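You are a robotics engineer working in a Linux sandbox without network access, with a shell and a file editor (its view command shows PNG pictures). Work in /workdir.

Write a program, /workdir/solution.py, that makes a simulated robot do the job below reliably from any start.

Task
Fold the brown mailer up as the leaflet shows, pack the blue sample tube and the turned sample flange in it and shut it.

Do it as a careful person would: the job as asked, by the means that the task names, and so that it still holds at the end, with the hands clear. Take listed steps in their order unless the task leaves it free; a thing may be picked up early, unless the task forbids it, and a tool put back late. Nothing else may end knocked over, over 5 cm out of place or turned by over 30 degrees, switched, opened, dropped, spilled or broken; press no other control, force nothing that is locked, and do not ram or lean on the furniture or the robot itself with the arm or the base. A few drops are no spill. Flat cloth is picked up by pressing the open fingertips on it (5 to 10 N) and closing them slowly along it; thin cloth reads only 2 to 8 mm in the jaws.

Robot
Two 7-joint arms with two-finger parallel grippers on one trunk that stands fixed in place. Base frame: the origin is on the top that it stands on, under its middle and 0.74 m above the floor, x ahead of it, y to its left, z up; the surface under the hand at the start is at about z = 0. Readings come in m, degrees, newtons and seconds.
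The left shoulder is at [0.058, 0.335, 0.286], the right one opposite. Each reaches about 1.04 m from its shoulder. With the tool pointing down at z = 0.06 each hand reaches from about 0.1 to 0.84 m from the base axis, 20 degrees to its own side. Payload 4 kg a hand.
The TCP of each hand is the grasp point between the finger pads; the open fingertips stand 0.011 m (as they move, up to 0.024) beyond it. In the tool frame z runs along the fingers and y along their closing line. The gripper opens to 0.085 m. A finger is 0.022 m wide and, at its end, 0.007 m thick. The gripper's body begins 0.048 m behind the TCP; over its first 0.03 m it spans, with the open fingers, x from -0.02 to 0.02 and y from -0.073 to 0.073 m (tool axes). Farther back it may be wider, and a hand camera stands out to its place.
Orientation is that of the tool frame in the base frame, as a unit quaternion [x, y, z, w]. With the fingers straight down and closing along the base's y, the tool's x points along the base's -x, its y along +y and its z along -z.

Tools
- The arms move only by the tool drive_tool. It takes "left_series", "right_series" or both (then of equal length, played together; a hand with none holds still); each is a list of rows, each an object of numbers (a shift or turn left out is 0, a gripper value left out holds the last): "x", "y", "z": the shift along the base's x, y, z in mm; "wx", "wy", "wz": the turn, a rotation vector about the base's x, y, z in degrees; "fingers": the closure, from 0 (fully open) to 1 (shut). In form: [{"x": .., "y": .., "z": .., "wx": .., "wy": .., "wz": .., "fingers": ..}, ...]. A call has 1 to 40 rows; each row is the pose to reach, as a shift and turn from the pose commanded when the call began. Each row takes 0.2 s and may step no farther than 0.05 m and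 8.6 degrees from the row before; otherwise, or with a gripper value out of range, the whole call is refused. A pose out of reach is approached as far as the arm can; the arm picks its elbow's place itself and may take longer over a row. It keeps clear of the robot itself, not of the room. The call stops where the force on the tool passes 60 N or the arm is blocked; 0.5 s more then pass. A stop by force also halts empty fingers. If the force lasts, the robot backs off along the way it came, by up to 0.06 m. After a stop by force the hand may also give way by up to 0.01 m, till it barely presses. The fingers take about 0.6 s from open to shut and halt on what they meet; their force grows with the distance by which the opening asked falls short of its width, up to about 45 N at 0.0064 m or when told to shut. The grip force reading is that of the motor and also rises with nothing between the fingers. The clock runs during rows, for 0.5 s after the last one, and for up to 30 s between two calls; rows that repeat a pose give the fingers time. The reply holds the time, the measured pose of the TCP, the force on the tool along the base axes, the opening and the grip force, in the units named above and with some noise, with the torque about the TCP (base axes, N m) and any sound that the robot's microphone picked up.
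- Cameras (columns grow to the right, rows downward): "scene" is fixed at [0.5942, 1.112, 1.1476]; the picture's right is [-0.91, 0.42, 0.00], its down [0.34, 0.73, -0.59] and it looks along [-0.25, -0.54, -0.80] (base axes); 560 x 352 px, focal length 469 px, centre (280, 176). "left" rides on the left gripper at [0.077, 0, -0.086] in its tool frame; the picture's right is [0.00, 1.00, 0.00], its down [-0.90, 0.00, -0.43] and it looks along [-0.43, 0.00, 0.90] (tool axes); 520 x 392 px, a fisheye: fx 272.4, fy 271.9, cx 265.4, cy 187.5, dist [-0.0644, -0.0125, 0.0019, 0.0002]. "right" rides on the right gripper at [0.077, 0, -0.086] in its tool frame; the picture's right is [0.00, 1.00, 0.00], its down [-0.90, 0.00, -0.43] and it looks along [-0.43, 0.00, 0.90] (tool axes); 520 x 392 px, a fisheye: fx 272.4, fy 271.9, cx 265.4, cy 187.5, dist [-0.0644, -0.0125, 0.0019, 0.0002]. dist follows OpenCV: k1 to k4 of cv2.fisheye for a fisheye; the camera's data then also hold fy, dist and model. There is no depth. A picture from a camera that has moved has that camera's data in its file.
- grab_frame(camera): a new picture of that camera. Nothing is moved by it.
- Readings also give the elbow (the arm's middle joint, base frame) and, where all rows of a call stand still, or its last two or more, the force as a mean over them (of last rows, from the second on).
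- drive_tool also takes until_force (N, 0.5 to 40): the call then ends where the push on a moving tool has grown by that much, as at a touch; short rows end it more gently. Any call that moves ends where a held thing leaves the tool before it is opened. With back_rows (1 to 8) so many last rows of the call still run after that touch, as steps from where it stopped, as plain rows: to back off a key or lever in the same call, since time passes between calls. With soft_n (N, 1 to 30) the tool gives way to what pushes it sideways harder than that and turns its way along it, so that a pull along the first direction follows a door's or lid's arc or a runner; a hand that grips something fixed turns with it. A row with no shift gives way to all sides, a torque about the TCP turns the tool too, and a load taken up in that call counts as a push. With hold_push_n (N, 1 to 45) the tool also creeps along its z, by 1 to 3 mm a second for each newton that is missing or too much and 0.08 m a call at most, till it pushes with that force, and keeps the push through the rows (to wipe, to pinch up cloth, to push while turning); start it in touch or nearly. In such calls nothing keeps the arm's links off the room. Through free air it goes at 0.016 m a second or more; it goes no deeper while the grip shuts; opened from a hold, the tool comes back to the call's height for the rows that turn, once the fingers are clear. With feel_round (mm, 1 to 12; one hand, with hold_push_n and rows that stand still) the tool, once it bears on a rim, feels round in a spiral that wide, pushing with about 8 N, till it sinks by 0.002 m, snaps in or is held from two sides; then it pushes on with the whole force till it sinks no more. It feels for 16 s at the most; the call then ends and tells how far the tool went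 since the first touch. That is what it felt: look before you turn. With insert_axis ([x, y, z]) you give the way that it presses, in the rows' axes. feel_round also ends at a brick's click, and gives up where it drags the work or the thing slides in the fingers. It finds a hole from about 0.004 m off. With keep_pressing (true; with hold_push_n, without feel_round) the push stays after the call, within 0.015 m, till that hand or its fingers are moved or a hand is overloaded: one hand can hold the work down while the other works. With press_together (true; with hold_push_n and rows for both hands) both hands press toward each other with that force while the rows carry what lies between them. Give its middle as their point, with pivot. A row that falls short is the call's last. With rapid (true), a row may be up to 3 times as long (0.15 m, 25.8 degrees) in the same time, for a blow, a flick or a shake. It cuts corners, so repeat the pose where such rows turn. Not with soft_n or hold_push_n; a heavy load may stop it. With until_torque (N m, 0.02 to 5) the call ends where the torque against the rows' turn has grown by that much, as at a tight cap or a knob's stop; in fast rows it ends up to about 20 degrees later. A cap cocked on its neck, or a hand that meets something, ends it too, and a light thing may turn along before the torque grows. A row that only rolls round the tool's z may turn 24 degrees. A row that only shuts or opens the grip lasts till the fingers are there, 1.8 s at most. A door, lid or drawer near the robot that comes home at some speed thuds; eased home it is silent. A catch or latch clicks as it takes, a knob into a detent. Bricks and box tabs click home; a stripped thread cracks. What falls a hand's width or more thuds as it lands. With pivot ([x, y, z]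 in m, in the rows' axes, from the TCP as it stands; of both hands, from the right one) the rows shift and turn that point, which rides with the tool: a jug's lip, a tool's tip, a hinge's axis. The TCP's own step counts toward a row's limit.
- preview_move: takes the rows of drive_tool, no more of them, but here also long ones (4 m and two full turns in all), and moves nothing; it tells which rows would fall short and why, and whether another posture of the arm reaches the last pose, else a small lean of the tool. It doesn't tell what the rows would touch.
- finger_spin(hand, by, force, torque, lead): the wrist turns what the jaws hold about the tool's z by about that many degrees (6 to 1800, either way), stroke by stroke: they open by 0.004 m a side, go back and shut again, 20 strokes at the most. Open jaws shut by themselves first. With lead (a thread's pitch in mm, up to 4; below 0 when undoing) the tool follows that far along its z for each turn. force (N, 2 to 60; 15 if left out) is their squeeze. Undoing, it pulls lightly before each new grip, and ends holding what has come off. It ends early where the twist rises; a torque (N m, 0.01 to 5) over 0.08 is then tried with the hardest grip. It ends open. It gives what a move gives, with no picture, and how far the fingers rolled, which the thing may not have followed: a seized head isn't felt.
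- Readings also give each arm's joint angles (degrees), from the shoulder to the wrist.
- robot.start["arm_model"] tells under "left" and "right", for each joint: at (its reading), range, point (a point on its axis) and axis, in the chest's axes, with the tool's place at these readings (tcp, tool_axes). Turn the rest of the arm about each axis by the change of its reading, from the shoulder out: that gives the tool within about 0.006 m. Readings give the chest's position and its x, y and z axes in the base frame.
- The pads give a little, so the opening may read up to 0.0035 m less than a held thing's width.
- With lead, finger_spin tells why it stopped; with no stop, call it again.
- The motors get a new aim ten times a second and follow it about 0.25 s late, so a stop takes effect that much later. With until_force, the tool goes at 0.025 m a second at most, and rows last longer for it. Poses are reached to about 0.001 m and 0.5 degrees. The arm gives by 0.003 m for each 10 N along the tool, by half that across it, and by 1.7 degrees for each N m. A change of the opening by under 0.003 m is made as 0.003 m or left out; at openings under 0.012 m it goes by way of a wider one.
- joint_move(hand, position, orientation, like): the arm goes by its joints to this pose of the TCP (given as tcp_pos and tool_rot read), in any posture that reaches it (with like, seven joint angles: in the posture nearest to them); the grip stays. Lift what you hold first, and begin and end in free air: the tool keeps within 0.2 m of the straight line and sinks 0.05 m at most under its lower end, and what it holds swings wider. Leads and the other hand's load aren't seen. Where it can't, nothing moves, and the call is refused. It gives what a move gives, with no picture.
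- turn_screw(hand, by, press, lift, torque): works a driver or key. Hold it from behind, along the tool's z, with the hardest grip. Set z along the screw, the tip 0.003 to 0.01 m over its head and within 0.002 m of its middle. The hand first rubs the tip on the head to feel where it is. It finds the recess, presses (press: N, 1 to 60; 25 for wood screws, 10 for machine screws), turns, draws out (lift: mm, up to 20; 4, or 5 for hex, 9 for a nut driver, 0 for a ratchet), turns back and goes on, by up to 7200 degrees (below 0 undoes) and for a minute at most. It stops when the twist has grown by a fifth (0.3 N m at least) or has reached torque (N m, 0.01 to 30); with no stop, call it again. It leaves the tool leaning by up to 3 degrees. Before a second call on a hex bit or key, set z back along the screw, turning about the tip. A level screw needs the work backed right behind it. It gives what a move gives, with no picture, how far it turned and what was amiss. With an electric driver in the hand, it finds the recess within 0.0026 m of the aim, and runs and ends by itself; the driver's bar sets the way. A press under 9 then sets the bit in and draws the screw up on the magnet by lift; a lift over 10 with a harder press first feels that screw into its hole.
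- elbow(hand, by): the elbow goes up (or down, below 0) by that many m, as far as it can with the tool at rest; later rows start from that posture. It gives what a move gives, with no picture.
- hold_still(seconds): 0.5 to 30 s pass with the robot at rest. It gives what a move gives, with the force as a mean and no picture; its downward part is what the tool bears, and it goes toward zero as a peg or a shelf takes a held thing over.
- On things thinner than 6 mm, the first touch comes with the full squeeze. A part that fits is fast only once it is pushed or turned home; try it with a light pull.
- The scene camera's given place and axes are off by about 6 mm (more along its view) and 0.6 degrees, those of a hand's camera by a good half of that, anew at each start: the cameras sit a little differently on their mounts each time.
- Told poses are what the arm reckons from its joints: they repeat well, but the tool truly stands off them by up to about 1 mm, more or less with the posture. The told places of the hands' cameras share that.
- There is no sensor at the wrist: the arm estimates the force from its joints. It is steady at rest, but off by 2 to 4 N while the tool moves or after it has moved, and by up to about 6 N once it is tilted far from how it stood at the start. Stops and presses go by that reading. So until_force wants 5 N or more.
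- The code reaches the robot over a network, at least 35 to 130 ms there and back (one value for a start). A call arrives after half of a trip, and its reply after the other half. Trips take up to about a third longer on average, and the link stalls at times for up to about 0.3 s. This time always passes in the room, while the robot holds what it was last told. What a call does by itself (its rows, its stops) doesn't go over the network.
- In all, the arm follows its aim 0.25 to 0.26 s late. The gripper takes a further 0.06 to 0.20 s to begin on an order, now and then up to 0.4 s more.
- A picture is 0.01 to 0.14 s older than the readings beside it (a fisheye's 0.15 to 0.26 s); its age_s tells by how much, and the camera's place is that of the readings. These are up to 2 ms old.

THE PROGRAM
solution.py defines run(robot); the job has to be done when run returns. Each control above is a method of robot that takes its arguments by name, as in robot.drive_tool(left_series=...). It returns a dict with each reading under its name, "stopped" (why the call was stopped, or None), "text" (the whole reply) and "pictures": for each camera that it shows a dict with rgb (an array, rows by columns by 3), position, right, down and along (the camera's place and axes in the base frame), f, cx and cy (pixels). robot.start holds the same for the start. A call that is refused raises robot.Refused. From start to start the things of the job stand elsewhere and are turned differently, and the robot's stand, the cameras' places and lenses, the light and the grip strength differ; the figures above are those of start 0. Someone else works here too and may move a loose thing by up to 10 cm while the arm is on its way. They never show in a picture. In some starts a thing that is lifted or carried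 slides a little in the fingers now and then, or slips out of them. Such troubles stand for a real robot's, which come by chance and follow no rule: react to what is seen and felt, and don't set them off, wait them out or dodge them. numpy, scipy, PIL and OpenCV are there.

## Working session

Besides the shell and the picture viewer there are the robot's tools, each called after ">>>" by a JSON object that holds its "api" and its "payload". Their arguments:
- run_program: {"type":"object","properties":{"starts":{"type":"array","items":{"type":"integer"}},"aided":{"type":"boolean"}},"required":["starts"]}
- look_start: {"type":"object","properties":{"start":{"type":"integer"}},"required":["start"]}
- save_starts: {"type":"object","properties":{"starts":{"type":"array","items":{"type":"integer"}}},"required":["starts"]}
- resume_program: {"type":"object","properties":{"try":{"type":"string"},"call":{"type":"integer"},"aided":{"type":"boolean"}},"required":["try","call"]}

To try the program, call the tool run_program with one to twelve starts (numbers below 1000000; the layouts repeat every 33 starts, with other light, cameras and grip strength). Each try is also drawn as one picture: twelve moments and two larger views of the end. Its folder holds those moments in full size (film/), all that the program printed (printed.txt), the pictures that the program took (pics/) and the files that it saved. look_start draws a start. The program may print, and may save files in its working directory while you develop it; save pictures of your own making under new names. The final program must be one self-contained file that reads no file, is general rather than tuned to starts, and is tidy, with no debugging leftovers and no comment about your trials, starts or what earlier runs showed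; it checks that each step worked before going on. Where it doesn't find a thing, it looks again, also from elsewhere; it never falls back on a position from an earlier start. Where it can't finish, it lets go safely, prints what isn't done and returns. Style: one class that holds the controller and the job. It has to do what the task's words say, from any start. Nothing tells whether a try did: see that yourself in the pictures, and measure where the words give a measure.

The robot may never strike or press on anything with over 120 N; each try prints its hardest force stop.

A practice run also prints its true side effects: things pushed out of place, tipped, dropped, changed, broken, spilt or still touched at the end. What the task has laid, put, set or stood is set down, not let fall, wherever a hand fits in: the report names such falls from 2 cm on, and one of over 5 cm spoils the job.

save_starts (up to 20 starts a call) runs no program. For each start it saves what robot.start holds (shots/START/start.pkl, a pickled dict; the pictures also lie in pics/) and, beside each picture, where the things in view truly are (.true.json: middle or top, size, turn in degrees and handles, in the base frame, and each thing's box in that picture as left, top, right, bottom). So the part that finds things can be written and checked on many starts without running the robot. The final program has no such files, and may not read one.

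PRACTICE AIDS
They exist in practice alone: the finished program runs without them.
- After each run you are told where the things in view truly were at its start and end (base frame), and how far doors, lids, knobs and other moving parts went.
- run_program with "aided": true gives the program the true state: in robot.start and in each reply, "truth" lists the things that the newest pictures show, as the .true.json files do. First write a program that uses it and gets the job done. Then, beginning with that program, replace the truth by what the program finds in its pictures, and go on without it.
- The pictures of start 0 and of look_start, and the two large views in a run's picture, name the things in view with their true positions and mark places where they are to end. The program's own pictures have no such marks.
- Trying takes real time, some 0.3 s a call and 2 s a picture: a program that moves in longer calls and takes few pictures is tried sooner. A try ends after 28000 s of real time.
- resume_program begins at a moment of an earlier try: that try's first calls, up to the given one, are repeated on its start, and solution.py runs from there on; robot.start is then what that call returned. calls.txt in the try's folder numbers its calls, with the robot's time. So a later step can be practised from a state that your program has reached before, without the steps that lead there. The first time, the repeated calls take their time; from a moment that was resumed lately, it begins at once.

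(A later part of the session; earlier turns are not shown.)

```bash
cd /workdir && cat src/f_items.py src/g_see.py dev.py x.py dev_off.py fake.py build.py p2.py
```

```text
    # ---- The things to pack

    @staticmethod
    def item_grip(name, lean):
        """The key, in a thing's own frame, at which the fingers hold it across its middle."""
        rot = attitude((1, 0), (lean, 0))
        height = 3 + 11 * abs(rot[2, 0])
        return Key(np.array([0, 0, 10]) + rot[:, 2] * (height - 10) / rot[2, 2], rot, ITEM_WIDTHS[name], 10)

    def grip_slack(self, hand, name, key, poses, spare):
        """Slack for holding a thing at many poses, with the fingers some mm wider than it."""
        slack = []
        for height in (0.0, 0.07):
            position, rot = tool_pose(poses, key)
            slack.append(self.reach(hand, position + height * UP, rot, key.gap + spare)[1])
        return np.minimum(*slack)

    def open_slack(self, name, key, poses, spare):
        """Clearance of the open hand at a thing from the standing card and from the other thing."""
        position, rot = tool_pose(poses, key)
        centres, radii = hand_balls(key.gap + spare)
        balls = position[:, None] + centres @ np.swapaxes(rot, -1, -2)
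        cloud = np.vstack([placed(self.pose, card_points(self.shape, 10)), 9 * UP])
        others = {other: pose for other, pose in self.items.items() if other != name}
        return (np.minimum(cKDTree(cloud[cloud[:, 2] > 0.008]).query(balls)[0],
                           self.item_distance(balls, others)) - radii).min(-1) + 0.008

    def best_transfer(self, name, targets, costs, inside):
        """(hand, key, pose as gripped, target) for taking a thing to one of some poses, or None."""
        turns = np.arange(0, 360, 180 if name == "tube" else 20)
        starts = self.items[name] + np.outer(np.radians(turns), UP)
        best = (np.inf, None)
        for lean in (0, 12, -12, 25, -25, 40, -40):
            key = self.item_grip(name, lean)
            room = self.open_slack(name, key, starts, 26)
            target_room = self.open_slack(name, key, targets, 8) + 0.02 * inside
            for hand in HANDS:
                first = self.risk(np.minimum(self.grip_slack(hand, name, key, starts, 26), 2 * room))
                last = self.risk(np.minimum(self.grip_slack(hand, name, key, targets, 8), target_room)) + costs
                cost = first.min() + last.min() + abs(lean) * (1.0 if inside else 0.3)
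                if cost < best[0]:
                    best = (cost, (hand, key, starts[first.argmin()], targets[last.argmin()]))
        return best[1]

    def transfer(self, name, targets, costs, inside=False):
        """Pick a thing up and set it down at one of some poses. False if that has to be tried again."""
        choice = self.best_transfer(name, targets, costs, inside)
        if choice is None:
            raise Failed(f"no hand can take the {name} to where it has to go")
        hand, key, start, target = choice
        spare = key._replace(gap=key.gap + 26)
        position, rot = tool_pose(start, spare)
        self.approach(hand, [raised(spare, 70), spare], start[None], start)
        if self.refind(name, hand):
            start = self.items[name] + wrap(start - self.items[name]) * (UP if name == "flange" else 0)
            if name == "tube" and abs(wrap(start[2] - choice[2][2])) > np.pi / 2:
                start = start + np.pi * UP
            if np.linalg.norm((start - choice[2])[:2]) > 0.015 or abs(wrap(start[2] - choice[2][2])) > 0.2:
                return False
        else:
            return False
        position, rot = tool_pose(start, key)
        self.drive({hand: [(*tool_pose(start, raised(spare, 30)), spare.gap, 0.03),
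                           (*tool_pose(start, spare), spare.gap, 0.01),
                           (position, rot, key.gap + 4, 0.006)]})
        self.move(hand, gap=key.gap - 8)
        self.move(hand, position + 0.03 * UP, pace=0.01)
        if abs(self.opening(hand) - key.gap + 1) > 5:
            self.move(hand, position + 0.003 * UP, pace=0.01)
            return self.release(hand, spare.gap, False)
        half, radius = ITEM_SIZES[name]
        body = np.outer(np.linspace(-half, half, 5), [1, 0, 0]) + 0.01 * UP
        self.load = hand, (placed(start, body) - position) @ rot, np.full(5, radius)
        del self.items[name]
        try:
            return self.set_down(hand, name, key, target, inside)
        finally:
            self.load = None

    def set_down(self, hand, name, key, target, inside):
        position, rot = tool_pose(target, key)
        position = position + inside * CARD / 1000 * UP
        self.approach(hand, [raised(key._replace(gap=self.gap[hand]), 85 if inside else 30), key], target[None], target)
        self.move(hand, position + 0.012 * UP, pace=0.015)
        self.move(hand, position - 0.0015 * UP, pace=0.004)
        self.items[name], self.load = target, None
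        return self.release(hand, key.gap + 8, True)

    def release(self, hand, gap, outcome):
        self.move(hand, gap=gap)
        self.move(hand, self.aim[hand][0] + 0.08 * UP, pace=0.025)
        return outcome

    def put_aside(self, name, swept):
        """Set a thing down on a free spot of the table that the mailer will not come near."""
        spots = self.grid.reshape(*GRID, 3)[:, :, ::3].reshape(-1, 3)
        middles = spots * [1, 1, 0]
        others = {other: pose for other, pose in self.items.items() if other != name}
        reach = sum(ITEM_SIZES[name])
        room = np.minimum.reduce([self.table_margin(middles), self.room_distance(middles) - 0.02,
                                  self.trunk_distance(middles) - 0.03, self.item_distance(middles, others) - 0.03]) - reach
        nearness = np.full(len(spots), np.inf)
        for poses, footprint in [(self.pose[None], self.footprint([self.shape]))] + swept:
            cloud = np.vstack(placed(poses, np.pad(footprint.data[::3], ((0, 0), (0, 1)))))
            distance = cKDTree(cloud).query(middles, distance_upper_bound=0.2)[0] - reach
            room = np.minimum(room, distance + 0.03) if nearness[0] == np.inf else room
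            nearness = np.minimum(nearness, np.minimum(distance, 0.2))
        good = (room > 0.03) & (nearness > min(0.04, nearness[room > 0.03].max(initial=0) - 0.01))
        costs = (60 * np.linalg.norm(spots[:, :2] - self.items[name][:2], axis=1)
                 + 400 * np.maximum(0.12 - nearness, 0) + 400 * np.maximum(0.08 - room, 0))
        self.transfer(name, spots[good], costs[good])

    def pack(self, name):
        """Lay the tube aslant in one half of the mailer, or the flange beside it."""
        side = 1
        places = [(-0.028 * side, 0.0, np.radians(-35 * side + flip)) for flip in (0, 180)] if name == "tube" else \
            [(0.022 * side, 0.022, np.radians(flip)) for flip in (0, 180)]
        return self.transfer(name, composed(self.pose, np.array(places)), np.zeros(len(places)), True)
    # ---- Pictures

    def robot_balls(self):
        """Spheres that cover both arms, their columns and the mast."""
        posts = [(x, y, z, 0.058) for x, y, top in self.shoulder.values() for z in np.linspace(0.03, top + 0.03, 9)]
        posts += [(-0.015, 0, z, 0.035) for z in np.arange(0.1, 0.4, 0.03)] + [(0.005, 0, z, 0.06) for z in (0.03, 0.08)]
        arms = [self.present_balls(hand) for hand in HANDS]
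        return (np.vstack([centres for centres, _ in arms] + [np.array(posts)[:, :3]]),
                np.concatenate([radii + 0.006 for _, radii in arms] + [np.array(posts)[:, 3]]))

    def view(self, camera, picture):
        """A picture with maps of what its pixels look like: 1 for yes, -1 for no, 0 where the robot is in the way.

        Colours count relative to the table's dark mat, which takes out the camera's cast and gain.
        """
        view = {**picture, "camera": camera, "told": (np.array(picture["position"], float), np.column_stack(
            [picture[axis] for axis in ("right", "down", "along")]))}
        view = self.remounted(view, self.mounts[camera])
        directions = rays(view, 4)
        seen = ~hidden(view["position"], directions @ view["axes"].T, *self.robot_balls()) & (directions[..., 2] > 0.5)
        seen = cv2.resize(seen.astype(np.float32), view["rgb"].shape[1::-1]) > 0.9
        colour = cv2.GaussianBlur(view["rgb"].astype(np.float32), (0, 0), 0.7) + 2
        warmth, light = np.log(colour[..., 0] / colour[..., 2]), np.log(colour.mean(-1))
        ahead = np.zeros_like(seen)
        pixels = project(view, lattice((0.3, 0.5, 0), (0.004, 0.004, 1)) + [0.3, 0.1, 0])
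        ahead[tuple(np.clip(pixels[:, ::-1], 0, np.array(seen.shape) - 1).astype(int).T)] = True
        ahead &= seen
        dark = ahead & (light < np.percentile(light[ahead], 25) + 0.3)
        warmth -= self.casts.setdefault(camera, np.median(warmth[dark]))
        neutral = seen & (np.abs(warmth) < 0.15)
        light -= np.percentile(light[neutral & ahead if (neutral & ahead).sum() > 300 else neutral], 35)
        mat = np.minimum((0.2 - np.abs(warmth)) / 0.06, (0.55 - np.abs(light + 0.1)) / 0.12)
        relief = cv2.morphologyEx(cv2.GaussianBlur(light, (0, 0), 0.9), cv2.MORPH_GRADIENT, np.ones((5, 5)))
        maps = {"mat": mat, "plain": np.minimum(mat, (0.2 - relief) / 0.05),
                "card": np.minimum((warmth - 0.34) / 0.08, (light + 0.9) / 0.2), "blue": (-0.35 - warmth) / 0.15,
                "pale": np.minimum((light - 0.4) / 0.15, (0.3 - np.abs(warmth)) / 0.08)}
        return {**view, "seen": seen.astype(np.float32), **{kind: np.clip(maps[kind], -1, 1) * seen for kind in maps}}

    @staticmethod
    def remounted(view, mount):
        """The view with its camera shifted (mm) and turned (degrees) in its own axes from where it is told to be."""
        position, axes = view["told"]
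        return {**view, "position": position + axes @ mount[:3] / 1000, "axes": axes @ turn(mount[3:], 1)}

    def grab(self, camera):
        return self.view(camera, self.robot.grab_frame(camera=camera)["pictures"][camera])

    # ---- Finding things

    @staticmethod
    def evidence(views, kind, points):
        """How much points look like a kind of surface in the views that show them, from -1 to 1."""
        pixels = [project(view, points) for view in views]
        total, count = (sum(sampled(view[name], where) for view, where in zip(views, pixels)) for name in (kind, "seen"))
        return total / np.maximum(count, 1)

    def search(self, views, template, middle, spans, step, rounds=3):
        """The pose near a middle at which a template of (kind, points, weight) fits best, and its score."""
        size = max(np.linalg.norm(points[:, :2], axis=1).max() for _, points, _ in template)
        spans = np.array(spans, float)
        for _ in range(rounds):
            steps = np.array([step, step, step / size])
            poses = composed(np.array(middle, float), lattice(spans, steps))
            low, high = poses[:, :2].min(0) - size - step, poses[:, :2].max(0) + size + step
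            scores = np.zeros(len(poses))
            for kind, points, weight in template:
                if len(poses) < 1000:
                    scores += weight * self.evidence(views, kind, placed(poses, points)).mean(-1)
                    continue
                levels, layer = np.unique(np.round(points[:, 2] / step), return_inverse=True)
                x, y, z = np.meshgrid(*map(np.arange, low, high, (step / 2, step / 2)), levels * step, indexing="ij")
                field = self.evidence(views, kind, np.stack([x, y, z], axis=-1))
                for part in np.array_split(np.arange(len(poses)), 1 + len(poses) // 4000):
                    cells = ((placed(poses[part], points)[..., :2] - low) / (step / 2) + 0.5).astype(int)
                    scores[part] += weight * field[cells[..., 0], cells[..., 1], layer].mean(-1)
            middle, spans, step = poses[scores.argmax()], np.minimum(spans, 1.3 * steps), step / 2.5
        return middle, scores.max() / sum(abs(weight) for _, _, weight in template)

    def find_table(self, views):
        """The table's dark top stands out from the floor along its near edge and at its ends."""
        def edge(outset):
            points = box_rim(0.4 + outset, 0.7 + outset, 0, 0.04)
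            return points[points[:, 0] < 0.1]
        template = [("mat", np.vstack([edge(-0.01), edge(-0.04)]), 1), ("mat", np.vstack([edge(0.01), edge(0.04)]), -1),
                    ("mat", lattice((0.3, 0.6, 0), (0.1, 0.1, 1)), 0.3)]
        return self.search(views, template, (0.35, 0.05, 0), (0.3, 0.5, np.radians(70)), 0.03, 4)

    def find_leaflet(self, views):
        """The leaflet leans on a stand on the far half of the table and has a pale margin."""
        def on_sheet(grow):
            along, up, _ = box_rim(0.21 + grow, 0.1485 + grow, 0, 0.025).T
            return np.column_stack([along, 0.453 * (up + 0.1485) - 0.0965, np.maximum(0.891 * (up + 0.1485), 0)])
        beside = on_sheet(0.014)
        template = [("pale", on_sheet(-0.007), 1), ("pale", beside[beside[:, 2] < 0.12], -0.7)]
        return self.search(views, template, composed(self.table, np.array([0.2, 0, -np.pi / 2])),
                           (0.45, 0.16, np.radians(30)), 0.014)

    def find_mailer(self, views, near=None):
        """Search all the table for the flat blank, or the mailer in its present shape round a pose."""
        points = card_points(self.shape, 24)
        template = [("card", points, 1)]
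        if near is not None:
            return self.search(views, template, near, (0.13, 0.13, np.radians(45)), 0.014)
        rim = card_points({}, 15, filled=False) * [1.1, 1.1, 1] - [0, 0.008, 0]
        rim = rim[cKDTree(card_points({}, 6)).query(rim)[0] > 0.01]
        return self.search(views, template + [("card", rim, -0.5)], self.table, (0.4, 0.66, np.pi), 0.025, 4)

    def find_item(self, views, name, near=None, ground="mat", height=0.0):
        """Search for the tube, blue with a white label, or the shiny flange with its dark bore."""
        if name == "tube":
            ends = lattice((0.003, 0.006, 0), (0.003, 0.003, 1)) + [0.05, 0, 0.018]
            template = [("blue", np.vstack([ends, ends * [-1, 1, 1]]), 1),
                        ("pale", lattice((0.03, 0.003, 0), (0.005, 0.003, 1)) + 0.019 * UP, 0.7),
                        (ground, box_rim(0.054, 0.008, 0.017, 0.005), -0.7), (ground, box_rim(0.062, 0.018, 0.01, 0.008), 0.7)]
        else:
            template = [("pale", np.vstack([circle(0.023, 0.007), circle(0.018, 0.007), circle(0.01, 0.018)]), 1),
                        (ground, circle(0.024, 0.006), -0.5), (ground, np.vstack([circle(0.03, 0.005), circle(0.036, 0)]), 1)]
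        template = [(kind, points + height * UP, weight) for kind, points, weight in template]
        turns = np.pi / 2 * (name == "tube")
        if near is None:
            return self.search(views, template, self.table, (0.39, 0.69, turns), 0.008)
        return self.search(views, template, near, (0.13, 0.13, turns), 0.005)
import pickle, time
np.set_printoptions(precision=3,suppress=True,linewidth=200)
SHORT={'front wall':'front','back wall':'back','lid':'lid','tuck flap':'tuck','left front ear':'front ear-','right front ear':'front ear+','left back ear':'back ear-','right back ear':'back ear+','left outer wall':'outer-','left wall top':'top-','left inner wall':'inner-','right outer wall':'outer+','right wall top':'top+','right inner wall':'inner+','left lid wing':'wing-','right lid wing':'wing+'}
ABBR=lambda k:''.join(w[0] for w in k.rstrip('+-').split())+(k[-1] if k[-1] in '+-' else '') if k not in('tuck','lid') else k
L=lambda v:','.join(str(int(x)) for x in np.round(v))
class Dev(MailerJob):
    def __init__(s,robot,table=(0.35,-0.05,0.)):
        if 'arm_model' not in robot.start:
            robot.start['arm_model']=ARM_MODEL
        super().__init__(robot); s.th={}; s.note(robot.start); s.table=np.array(table); s.ncall=0; s.trace=False; s.said=[]
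        for h in HANDS: s.gap[h]=min(OPEN,max(0,s.opening(h)))
    def note(s,rep):
        for t in rep.get('truth') or []: s.th[t['name']]=t
    def call(s,control,**kw):
        r=super().call(control,**kw); s.note(r); s.ncall+=1
        with open('log.txt','a') as f:
            f.write(f"{s.ncall} {control} t{r['clock']} {[ (k,len(v)) for k,v in kw.items() if k.endswith('series')]} stop={r['stopped']}\n")
            for h in HANDS:
                if h+'_series' in kw or control!='drive_tool': f.write(f"    {h} {r[h+'_tcp_pos']} {r[h+'_tool_rot']} q{r[h+'_joint angles']} F{r[h+'_wrist_force']} op{r[h+'_opening']} ff{r[h+'_finger_force']}\n")
            if 'brown mailer' in s.th: f.write('    '+s.state()+'\n')
        extra=[l for l in r['text'].splitlines() if any(w in l.lower() for w in('click','thud','sound','crack','stop'))]
        if extra: print('   !!',r['clock'],' | '.join(extra)[:200])
        return r
    def tpose(s,n): t=s.th[n]; return np.array([*t['centre'][:2],np.radians(t['yaw'])])
    def angles(s): return {v:s.th['brown mailer '+k]['now'] for k,v in SHORT.items() if 'brown mailer '+k in s.th}
    def sync(s):
        s.pose=s.tpose('brown mailer')
        if 'leaflet' in s.th: s.leaflet=s.tpose('leaflet')
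    def state(s):
        m=s.th['brown mailer']
        return f"[{m['centre'][0]:.3f} {m['centre'][1]:.3f} {m['centre'][2]:.3f} {m['yaw']} t{m.get('tilt')}] "+' '.join(f"{ABBR(k)}={v:.0f}" for k,v in s.angles().items() if abs(v)>=2 or k[:3] in('out','top','inn') and s.trace)
    def tip(s,h):
        p,R=s.measured(h); return local(s.pose,p+R[:,2]*tip_reach(max(0,s.opening(h)))/1000)*1000
    def say(s,h,txt=''):
        now=s.state().split(); new=[w for w in now if w not in s.said]; s.said=now
        print(f"{s.ncall}",txt,L(s.tip(h)),'op%.0f'%s.opening(h),'F',L(s.force(h)@spin(s.pose[2])),'H%.0f'%s.force(OTHER[h])[2],' '.join(new))
    def snap(s,cam='scene'):
        r=s.robot.grab_frame(camera=cam); s.note(r); s.ncall+=1; return r['pictures'][cam]
ARM_MODEL={'left': {'at': [7.13, 23.69, -30.42, 92.24, 12.74, 67.53, 139.65], 'range': [[-175.0, 175.0], [-126.0, 126.0], [-175.0, 175.0], [2.0, 145.0], [-175.0, 175.0], [-117.0, 117.0], [-175.0, 175.0]], 'point': [[0.06, 0.33, -0.1283], [0.0607, 0.3353, 0.0], [0.1453, 0.3312, 0.1927], [0.2256, 0.3156, 0.3866], [0.3688, 0.1859, 0.3083], [0.4434, 0.1224, 0.2678], [0.4433, 0.1223, 0.1004]], 'axis': [[0.0, 0.0, -1.0], [0.1241, 0.9923, 0.0], [0.3987, -0.0499, 0.9157], [0.5671, 0.7981, -0.2034], [0.7046, -0.598, -0.382], [0.6472, 0.7623, 0.0003], [0.0004, 0.0001, -1.0]], 'slides': [False, False, False, False, False, False, False], 'tcp': [0.4434, 0.1223, -0.0417], 'tool_axes': [[-1.0, -0.0004, -0.0004], [-0.0004, 1.0, 0.0001], [0.0004, 0.0001, -1.0]]}, 'right': {'at': [121.11, -31.62, 74.22, 100.91, 30.32, 88.72, 129.78], 'range': [[-175.0, 175.0], [-126.0, 126.0], [-175.0, 175.0], [2.0, 145.0], [-175.0, 175.0], [-117.0, 117.0], [-175.0, 175.0]], 'point': [[0.06, -0.33, -0.1283], [0.0646, -0.3272, 0.0], [0.1271, -0.4184, 0.1792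], [0.1799, -0.5092, 0.3616], [0.3091, -0.3456, 0.3604], [0.3768, -0.2641, 0.3581], [0.3768, -0.2639, 0.1907]], 'axis': [[0.0, 0.0, 1.0], [-0.8561, -0.5167, 0.0], [-0.2709, 0.4488, -0.8516], [-0.6563, 0.5611, 0.5045], [-0.6402, -0.7679, 0.0212], [-0.7681, 0.6403, -0.0003], [-0.001, -0.0007, 1.0]], 'slides': [False, False, False, False, False, False, False], 'tcp': [0.377, -0.2638, 0.0486], 'tool_axes': [[-1.0, 0.0006, -0.001], [0.0006, 1.0, 0.0007], [0.001, 0.0007, -1.0]]}}
def _setup(s,table=(0.35,-0.05,0.),leaflet=(0.579,-0.062,-87),clutter=[(0.52,0.5,0.04)]):
    s.table=np.array(table); s.leaflet=np.array([leaflet[0],leaflet[1],np.radians(leaflet[2])]); s.clutter=clutter
    s.items={k:s.tpose(n) for k,n in (('tube','blue sample tube'),('flange','turned sample flange')) if n in s.th}
    s.sync()
Dev.setup=_setup
def _locate(s):
    old=s.pose.copy(); s.sync(); d=s.pose-old
    print(s.ncall,'locate: off',(d[:2]*1000).round(),np.degrees(wrap(d[2])).round(1),s.state())
Dev.locate=_locate
def _stroke(s,hand,keys):
    if not s.trace or len(keys)<4: return MailerJob.stroke(s,hand,keys)
    drive=s.drive; n=[0,0]
    def one(ways,**o):
        if len(ways)>1 or n[1]: return drive(ways,**o)
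        for h,w in ways.items():
            for g in w:
                n[1]=1; ok=drive({h:[g]},**o); n[0]+=1; n[1]=0
                s.say(h,f"k{n[0]}{np.round(local(s.pose,g[0]+g[1][:,2]*tip_reach(g[2])/1000)*1000).astype(int).tolist()}".replace(' ',''))
                if not ok: return False
        return True
    s.drive=one
    try: MailerJob.stroke(s,hand,keys)
    finally: del s.drive
Dev.stroke=_stroke
def _go(j,ks,trace=(),folds=None):
    folds=folds or j.folds()
    j.shape=folds[ks[0]].shapes[0]
    for k in ks:
        j.trace=k in trace; sl,ch=j.fold_slack(folds[k],j.pose[None])
        if sl[0]<0.012:
            if not hasattr(j,'stages'): j.survey(folds)
            w,keys,hold=j.bring(k,folds[k])
        else: w,keys,hold=ch[0]
        print(j.ncall,folds[k].name,w,'slack',sl,L(keys[0].tip),'hold',L(hold.tip),L(hold.rot[:,0]*100),L(hold.rot[:,2]*100))
        j.perform(folds[k],w,keys,hold); j.locate()
Dev.go=_go
def _folds(j):
    folds=[j.front_fold({})]; folds.append(j.back_fold(folds[-1].shapes[-1]))
    for g in (-1,1):
        for s in (1,-1): folds.append(j.ear_fold(folds[-1].shapes[-1],s,g))
    folds.append(j.side_fold(folds[-1].shapes[-1],-1,j.holds([(45,-5),(62,-5)],45))); folds.append(j.lock_fold(folds[-1].shapes[-1],-1,j.ear_grips(1)))
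    folds.append(j.side_fold(folds[-1].shapes[-1],1,j.wall_grips((-40,-65)))); folds.append(j.lock_fold(folds[-1].shapes[-1],1,j.wall_grips((-40,-65))))
    for s in (1,-1): folds.append(j.wing_fold(folds[-1].shapes[-1],s))
    folds.append(j.tuck_fold(folds[-1].shapes[-1])); folds.append(j.lid_fold(folds[-1].shapes[-1]))
    return folds
Dev.folds=_folds
NAMES={'tube':'blue sample tube','flange':'turned sample flange'}
def _refind(s,name,hand):
    s.items[name]=s.tpose(NAMES[name]); return True
Dev.refind=_refind
for _n in ('push','lead','put_aside','pack'):
    def _w(s,*a,_n=_n):
        print(s.ncall,f"t{s.reading['clock']:.0f}",_n,[x if isinstance(x,str) or x is None else x[-1] for x in a if isinstance(x,str) or x is None or (isinstance(x,np.ndarray) and x.ndim==2)]); return getattr(MailerJob,_n)(s,*a)
    setattr(Dev,_n,_w)
def run(robot):
    j=Dev(robot); j.setup(); j.items['flange']=np.array([0.051,-0.65,0]); j.items['tube']=np.array([0.227,0.211,np.radians(-104)])
    F=j.folds(); j.shape=F[13].shapes[0]
    for n in ('tube','flange'):
        j.refind=lambda *a:True
        print(j.pack(n)); j.snap('scene'); j.locate()
        t=j.th[NAMES[n]]; print(n,local(j.pose,np.array(t['centre'])),t['yaw']-np.degrees(j.pose[2]))
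    j.items={}
    j.go([13],trace=(13,))
    j.park('left'); j.park('right'); j.robot.hold_still(seconds=5)
    j.snap('scene'); print(j.angles())
def folds(j):
    folds=[j.front_fold({})]; folds.append(j.back_fold(folds[-1].shapes[-1]))
    for g in (-1,1):
        for s in (1,-1): folds.append(j.ear_fold(folds[-1].shapes[-1],s,g))
    folds.append(j.side_fold(folds[-1].shapes[-1],-1,j.holds([(45,-5),(62,-5)],45))); folds.append(j.lock_fold(folds[-1].shapes[-1],-1,j.ear_grips(1)))
    folds.append(j.side_fold(folds[-1].shapes[-1],1,j.wall_grips((-40,-65)))); folds.append(j.lock_fold(folds[-1].shapes[-1],1,j.wall_grips((-40,-65))))
    for s in (1,-1): folds.append(j.wing_fold(folds[-1].shapes[-1],s))
    folds.append(j.tuck_fold(folds[-1].shapes[-1])); folds.append(j.lid_fold(folds[-1].shapes[-1]))
    return folds
"""kinematic stand-in for offline planning tests"""
from off import *
from kin import Arm
class Fake:
    class Refused(Exception): pass
    def __init__(s,i):
        s.start=pickle.load(open(f'shots/{i}/start.pkl','rb')); st=s.start
        s.arm={h:Arm(st['arm_model'][h],np.array(st['chest position'])) for h in HANDS}
        s.q={h:np.radians(st[h+'_joint angles']) for h in HANDS}
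        s.cmd={h:(np.array(st[h+'_tcp_pos']),Rotation.from_quat(st[h+'_tool_rot']).as_matrix()) for h in HANDS}
        s.gap={h:85. for h in HANDS}; s.t=0; s.width=0; s.worst=0; s.job=None; s.warn=[]
    def ik(s,h,p,R,n=3):
        a=s.arm[h]; q=s.q[h]
        for _ in range(n):
            x,Q,P,A=a.fk(q); e=np.r_[p-x,Rotation.from_matrix(R@Q.T).as_rotvec()]; J=np.r_[np.cross(A,x-P).T,A.T]
            q=q+J.T@np.linalg.solve(J@J.T+1e-6*np.eye(6),e)
        over=np.maximum(q-a.lim[:,1],a.lim[:,0]-q)
        if over.max()>0: s.warn.append((round(s.t),h,int(over.argmax())+1,round(np.degrees(over.max()))))
        s.q[h]=q
    def reply(s):
        r={'clock':s.t,'stopped':None,'text':''}
        for h in HANDS:
            p,R=s.cmd[h]; deep=max(0,0.002+0.011*abs(R[2,0])-(p+R[:,2]*tip_reach(s.gap[h])/1000)[2])
            r[h+'_tcp_pos']=p+deep*UP*0; r[h+'_tool_rot']=Rotation.from_matrix(R).as_quat(); r[h+'_wrist_force']=[0,0,3000*deep]
            r[h+'_opening']=max(s.gap[h],s.width)/1000; r[h+'_finger_force']=20.; r[h+'_joint angles']=np.degrees(s.q[h]); r[h+'_elbow']=s.arm[h].fk(s.q[h])[2][3]
        return r
    def drive_tool(s,**kw):
        for h in HANDS:
            rows=kw.get(h+'_series')
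            if not rows: continue
            assert 1<=len(rows)<=40; p0,R0=s.cmd[h]
            for r in rows:
                p=p0+np.array([r['x'],r['y'],r['z']])/1000; R=Rotation.from_rotvec([r['wx'],r['wy'],r['wz']],degrees=True).as_matrix()@R0
                assert np.linalg.norm(p-s.cmd[h][0])<=0.05 and Rotation.from_matrix(R@s.cmd[h][1].T).magnitude()<=np.radians(8.6)
                s.ik(h,p,R,2); s.cmd[h]=(p,R); s.gap[h]=85*(1-r['fingers'])
            n=len(rows)
        s.t+=0.2*n+0.6; return s.reply()
    def hold_still(s,seconds): s.t+=seconds; return s.reply()
    def canon(s,h):
        a=s.job.joints(h,*s.cmd[h])[0]; side=1 if h=='left' else -1
        s.q[h]=np.array([-side*a[0],a[1],0,a[2],-side*a[3],a[4],side*a[5]]); s.ik(h,*s.cmd[h])
    def elbow(s,hand,by): s.canon(hand); s.t+=1.5; return s.reply()
    def joint_move(s,hand,position,orientation,like): s.canon(hand); s.t+=6; return s.reply()
class Off(MailerJob):
    verbose=True
    def log(s,*a):
        if s.verbose: print(f't{s.robot.t:.0f}',*a,flush=True)
    def locate(s): pass
    def refind(s,name,hand): s.robot.width=ITEM_WIDTHS[name]; return True
    def release(s,*a): s.robot.width=0; return super().release(*a)
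    def push(s,h,k,i,w,t): s.log('push' if i is not None else 'rub',h,np.round(k.tip),w[-1]); super().push(h,k,i,w,t); s.pose=s.pose+s.random.normal(size=3)*[0.001,0.001,0.003]*len(w)*1.2
    def lead(s,w): s.log('lead',w[-1]); super().lead(w)
    def set_down(s,h,n,k,t,i): s.log('set',n,h,k.rot[:,2],t); return super().set_down(h,n,k,t,i)
def make(i,table,clutter=()):
    r=Fake(i); j=Off(r); r.job=j; th=truth(i)
    P=lambda n:np.array([*th[n]['centre'][:2],np.radians(th[n]['yaw'])])
    j.leaflet=P('leaflet'); j.pose=P('brown mailer'); j.table=np.array(table); j.clutter=list(clutter)
    j.items={k:P(n) for k,n in (('tube','blue sample tube'),('flange','turned sample flange')) if n in th}
    for h in HANDS: j.straighten(h)
    return j
import sys,glob
# usage: build.py [devfile]  -> solution.py
parts=[open(f).read().rstrip('\n') for f in sorted(glob.glob('src/[a-y]_*.py'))]
txt=parts[0]+'\n\n\n'+'\n\n'.join(parts[1:])+'\n'
open('lib.py','w').write(txt)
if len(sys.argv)>1:
    for f in sys.argv[1:]: txt+='\n\n'+open(f).read()
    open('solution.py','w').write(txt)
from off import *
import json
ims=[]; out={}
for i in range(33):
    r=R(); r.start=pickle.load(open(f'shots/{i}/start.pkl','rb')); j=MailerJob(r); th=truth(i)
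    P=lambda n:np.array([*th[n]['centre'][:2],np.radians(th[n]['yaw'])]) if n in th else np.full(3,np.nan)
    t0=time.time(); V=[j.view(c,p) for c,p in r.start['pictures'].items()]; t1=time.time()
    j.table,s=j.find_table(V); t2=time.time(); j.leaflet,sl=j.find_leaflet(V); t3=time.time();  t4=time.time()
    E=lambda p,n,m=2:(np.r_[(p-P(n))[:2]*1000,np.degrees(wrap(2/m*(p-P(n))[2]))*m/2]).round(0)
    t5=0
    print(i,(j.table*[1,1,57.3]).round(2),'%.2f'%s,'leaf',E(j.leaflet,'leaflet'),'%.2f'%sl,'tape',local(j.table,P('tape measure'))[:2],'leaf',local(j.table,P('leaflet'))[:2],np.degrees(P('leaflet')[2]-j.table[2]).round(),'blank',local(j.table,P('brown mailer'))[:2],flush=True)
    out[i]=j.table.tolist()
    g=np.mgrid[0.55:-0.55:-0.005,0.85:-0.85:-0.005,0:1].transpose(1,2,3,0)[:,:,0]; X=placed(j.table,g.reshape(-1,3)).reshape(g.shape)
    im=np.dstack([j.evidence(V,'mat',X)*100+110,j.evidence(V,'pale',X)*100+110,j.evidence(V,'card',X)*100+110]).astype(np.uint8)
    cv2.rectangle(im,(30,30),(310,190),(255,255,255)); ims.append(im)
mont(ims,5,'v/m.png',1,list(range(33))); json.dump(out,open('tables.json','w'))
```

View /workdir/runs/048_start20/film.png

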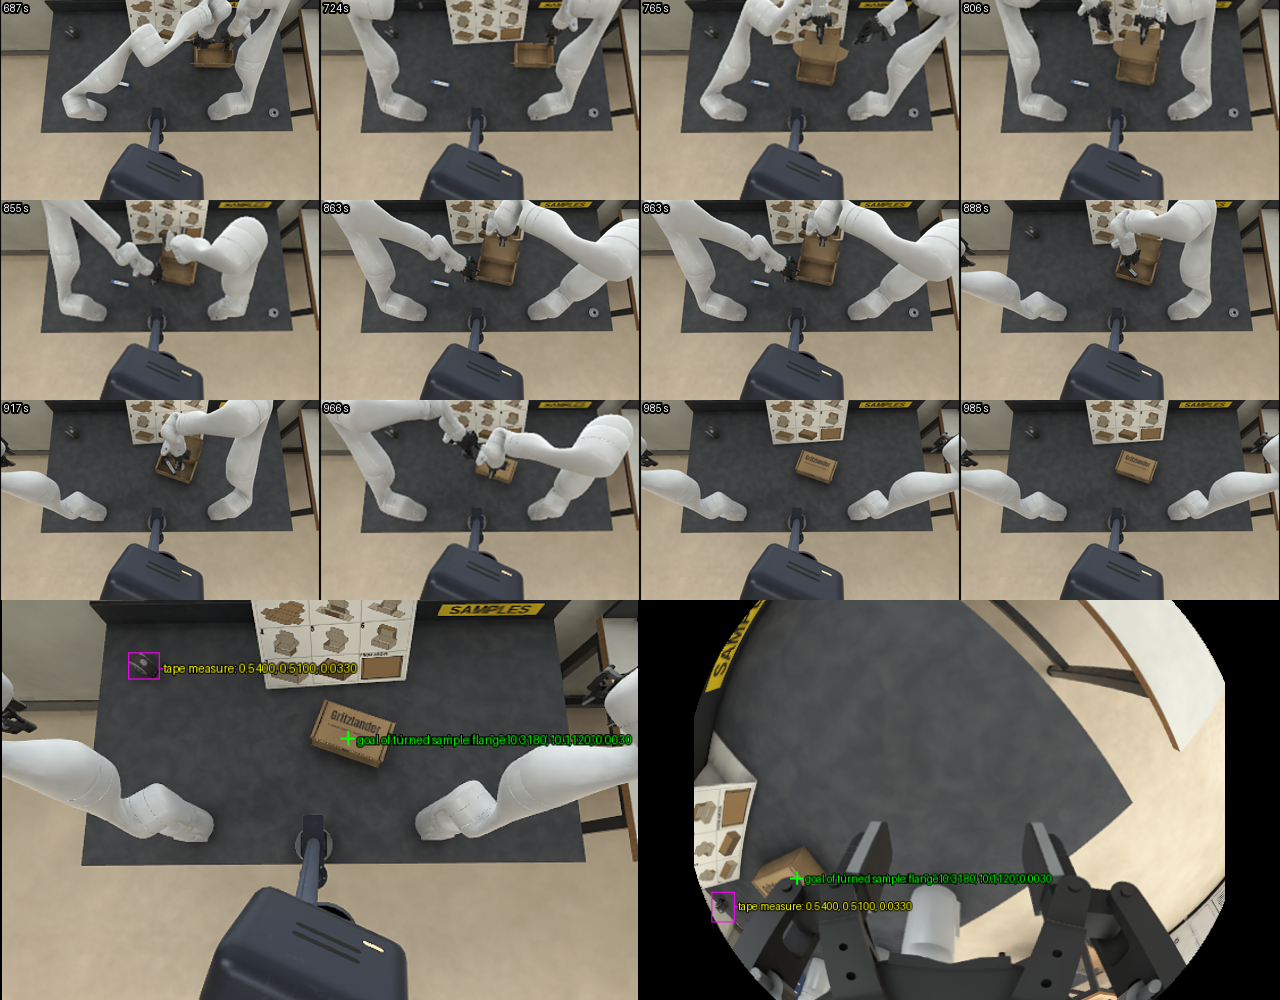

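```bash
cd /workdir; cat off.py mont.py lay.py sub.py; ls runs | tail -5; ls runs/048_start20 runs/048_start20/pics runs/003_start2; python -c "
import json;print(json.dumps(json.load(open('shots/20/pics/000_scene.true.json')))[:3000])"
```

```text
import pickle,time,sys
from lib import *
from lay import truth
from mont import mont
np.set_printoptions(precision=3,suppress=True,linewidth=200)
class R:
    class Refused(Exception): pass
def job(i,table=None):
    r=R(); r.start=pickle.load(open(f'shots/{i}/start.pkl','rb')); j=MailerJob(r); th=truth(i)
    P=lambda n:np.array([*th[n]['centre'][:2],np.radians(th[n]['yaw'])])
    j.leaflet=P('leaflet'); j.pose=P('brown mailer'); j.table=np.array(table or [0.35,-0.05,0.])
    return j
import sys, cv2, numpy as np
def mont(files,cols,out,scale=1.0,labels=None):
    ims=[cv2.imread(f) if isinstance(f,str) else f for f in files]
    h=max(i.shape[0] for i in ims); w=max(i.shape[1] for i in ims)
    rows=(len(ims)+cols-1)//cols
    M=np.zeros((rows*h,cols*w,3),np.uint8)
    for k,i in enumerate(ims):
        i=i.copy()
        if labels: cv2.putText(i,str(labels[k]),(4,16),0,0.55,(0,255,255),2)
        M[k//cols*h:k//cols*h+i.shape[0],k%cols*w:k%cols*w+i.shape[1]]=i
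    if scale!=1: M=cv2.resize(M,None,fx=scale,fy=scale,interpolation=cv2.INTER_AREA if scale<1 else cv2.INTER_CUBIC)
    cv2.imwrite(out,M)
if __name__=='__main__':
    out,cols,scale=sys.argv[1],int(sys.argv[2]),float(sys.argv[3])
    mont(sys.argv[4:],cols,out,scale,[f.split('/')[-1] for f in sys.argv[4:]])
import pickle, json, numpy as np, cv2
from mont import mont
def truth(i):
    th={}
    for c in ['scene','left','right']:
        for t in json.load(open(f'shots/{i}/pics/000_{c}.true.json'))['things']: th[t['name']]=t
    return th
half=[(0,-122),(100,-122),(152,-112),(152,-62),(103,-59),(166,-57),(235,-55),(235,55),(166,57),(103,59),(152,62),(152,112),(100,122),(92,122),(140,170),(140,215),(92,236),(90,290),(0,293)]
poly=np.array(half+[(-x,y) for x,y in half[::-1]])/1000
if __name__=='__main__':
  ims=[]
  for i in range(33):
    th=truth(i); im=np.full((200,380,3),255,np.uint8)
    P=lambda p:(int(190-p[1]*220),int(165-p[0]*220))
    m=th['brown mailer']; a=np.radians(m['yaw']); R=np.array([[np.cos(a),-np.sin(a)],[np.sin(a),np.cos(a)]])
    cv2.fillPoly(im,[np.array([P(p) for p in poly@R.T+m['centre'][:2]])],(100,170,220))
    cv2.circle(im,P(m['centre']),2,(0,0,0),-1)
    for y in (.33,-.33): cv2.circle(im,P((.06,y)),11,(120,120,120),2)
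    cv2.circle(im,P((0,0)),9,(60,60,60),2)
    for n,col in [('leaflet',(0,160,0)),('blue sample tube',(255,0,0)),('turned sample flange',(0,0,255)),('tape measure',(0,0,0))]:
        if n in th:
            t=th[n]; a=np.radians(t['yaw']); R=np.array([[np.cos(a),-np.sin(a)],[np.sin(a),np.cos(a)]])
            q=np.array([[1,1],[1,-1],[-1,-1],[-1,1]])*np.array(t['size'][:2])/2
            cv2.polylines(im,[np.array([P(p) for p in q@R.T+t['centre'][:2]])],True,col,1)
    cv2.putText(im,f"{i} {m['centre'][:2]} {m['yaw']}",(4,195),0,0.45,(0,0,0),1)
    cv2.rectangle(im,(0,0),(379,199),(0,0,0))
    ims.append(im); print(i,[n for n in th if 'mailer' not in n])
  mont(ims,5,'v/a.png')
def sub(f,a,b,n=1):
    t=open(f).read(); assert t.count(a)>=1,(f,a); open(f,'w').write(t.replace(a,b) if n==0 else t.replace(a,b,n))
def cut(f,a,b,new):
    t=open(f).read(); i=t.index(a); k=t.index(b,i) if b else len(t); open(f,'w').write(t[:i]+new+t[k:])
044_start20
045_start20
046_start20
047_start20
048_start20
runs/003_start2:
blank10.pkl
blank11.pkl
blank12.pkl
blank13.pkl
blank14.pkl
blank9.pkl
calls.txt
film
film.png
leaf0.pkl
leaf1.pkl
leaf2.pkl
leaf3.pkl
leaf4.pkl
leaf5.pkl
leaf6.pkl
leaf7.pkl
leaf8.pkl
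pics
printed.txt
solution.py

runs/048_start20:
calls.txt
film
film.png
log.txt
pics
printed.txt
solution.py

runs/048_start20/pics:
454_scene.json
454_scene.png
466_scene.json
466_scene.png
480_scene.json
480_scene.png
515_scene.json
515_scene.png
{"time_s": 0.0, "things": [{"name": "brown mailer", "centre": [0.242, -0.069, 0.002], "size": [0.206, 0.118, 0.003], "yaw": -166.0, "tilt": 0, "foot_top_z": [0.0, 0.003], "box": [270, 110, 322, 177]}, {"name": "blue sample tube", "centre": [0.227, 0.211, 0.01], "size": [0.11, 0.019, 0.019], "yaw": -104.0, "tilt": 0, "foot_top_z": [0.0, 0.019], "box": [193, 140, 227, 154]}, {"name": "brown mailer inside", "top": [0.243, -0.073, 0.003], "size": [0.162, 0.091], "yaw": -166.0}, {"name": "turned sample flange", "centre": [0.01, -0.205, 0.009], "size": [0.052, 0.052, 0.018], "yaw": 124.0, "tilt": 0, "foot_top_z": [0.0, 0.018], "box": [331, 204, 348, 221]}, {"name": "brown mailer left front ear", "centre": [0.342, 0.048, 0.002], "handles": [[0.363, 0.05, 0.002]], "moves": "turns", "axis": [0.25, -0.97, 0.0], "pivot": [0.316, 0.044, 0.002], "now": -0.0, "shut_open": [90.0, 0.0], "box": [252, 105, 270, 123]}, {"name": "leaflet", "centre": [0.579, -0.062, 0.133], "size": [0.42, 0.193, 0.265], "yaw": -87.0, "tilt": 0, "foot_top_z": [0.0, 0.265], "box": [226, 0, 366, 78]}, {"name": "brown mailer left inner wall", "centre": [0.439, -0.019, 0.002], "handles": [[0.462, -0.013, 0.002]], "moves": "turns", "axis": [0.25, -0.97, 0.0], "pivot": [0.409, -0.027, 0.002], "now": 0.0, "shut_open": [90.0, 0.0], "box": [263, 75, 298, 99]}, {"name": "brown mailer left wall top", "centre": [0.406, -0.027, 0.002], "moves": "turns", "axis": [0.25, -0.97, 0.0], "pivot": [0.403, -0.028, 0.002], "now": 0.0, "shut_open": [90.0, 0.0], "box": [266, 91, 299, 100]},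 {"name": "brown mailer left outer wall", "centre": [0.372, -0.036, 0.002], "moves": "turns", "axis": [0.25, -0.97, 0.0], "pivot": [0.342, -0.044, 0.002], "now": -0.0, "shut_open": [90.0, 0.0], "box": [266, 92, 305, 118]}, {"name": "brown mailer left lid wing", "centre": [0.398, -0.215, 0.002], "handles": [[0.423, -0.222, 0.002]], "moves": "turns", "axis": [0.25, -0.97, 0.0], "pivot": [0.375, -0.219, 0.002], "now": 0.0, "shut_open": [90.0, 0.0], "box": [324, 87, 354, 108]}, {"name": "brown mailer lid", "centre": [0.286, -0.243, 0.002], "moves": "turns", "axis": [-0.97, -0.25, 0.0], "pivot": [0.272, -0.187, 0.002], "now": -0.0, "shut_open": [90.0, 0.0], "box": [324, 100, 373, 160]}, {"name": "brown mailer tuck flap", "centre": [0.307, -0.326, 0.002], "handles": [[0.312, -0.345, 0.002]], "moves": "turns", "axis": [-0.97, -0.25, 0.0], "pivot": [0.3, -0.299, 0.002], "now": -0.0, "shut_open": [90.0, 0.0], "box": [357, 98, 387, 150]}, {"name": "brown mailer front wall", "centre": [0.219, 0.018, 0.002], "moves": "turns", "axis": [0.97, 0.25, 0.0], "pivot": [0.227, -0.012, 0.002], "now": 0.0, "shut_open": [90.0, 0.0], "box": [253, 119, 286, 181]}, {"name": "brown mailer left back ear", "centre": [0.386, -0.125, 0.002], "handles": [[0.405, -0.116, 0.002]], "moves": "turns", "axis": [0.25, -0.97, 0.0], "pivot": [0.361, -0.133, 0.002], "now": 0.0, "shut_open": [90.0, 0.0], "box": [302, 92, 322, 110]}, {"name": "brown mailer back wall"
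```

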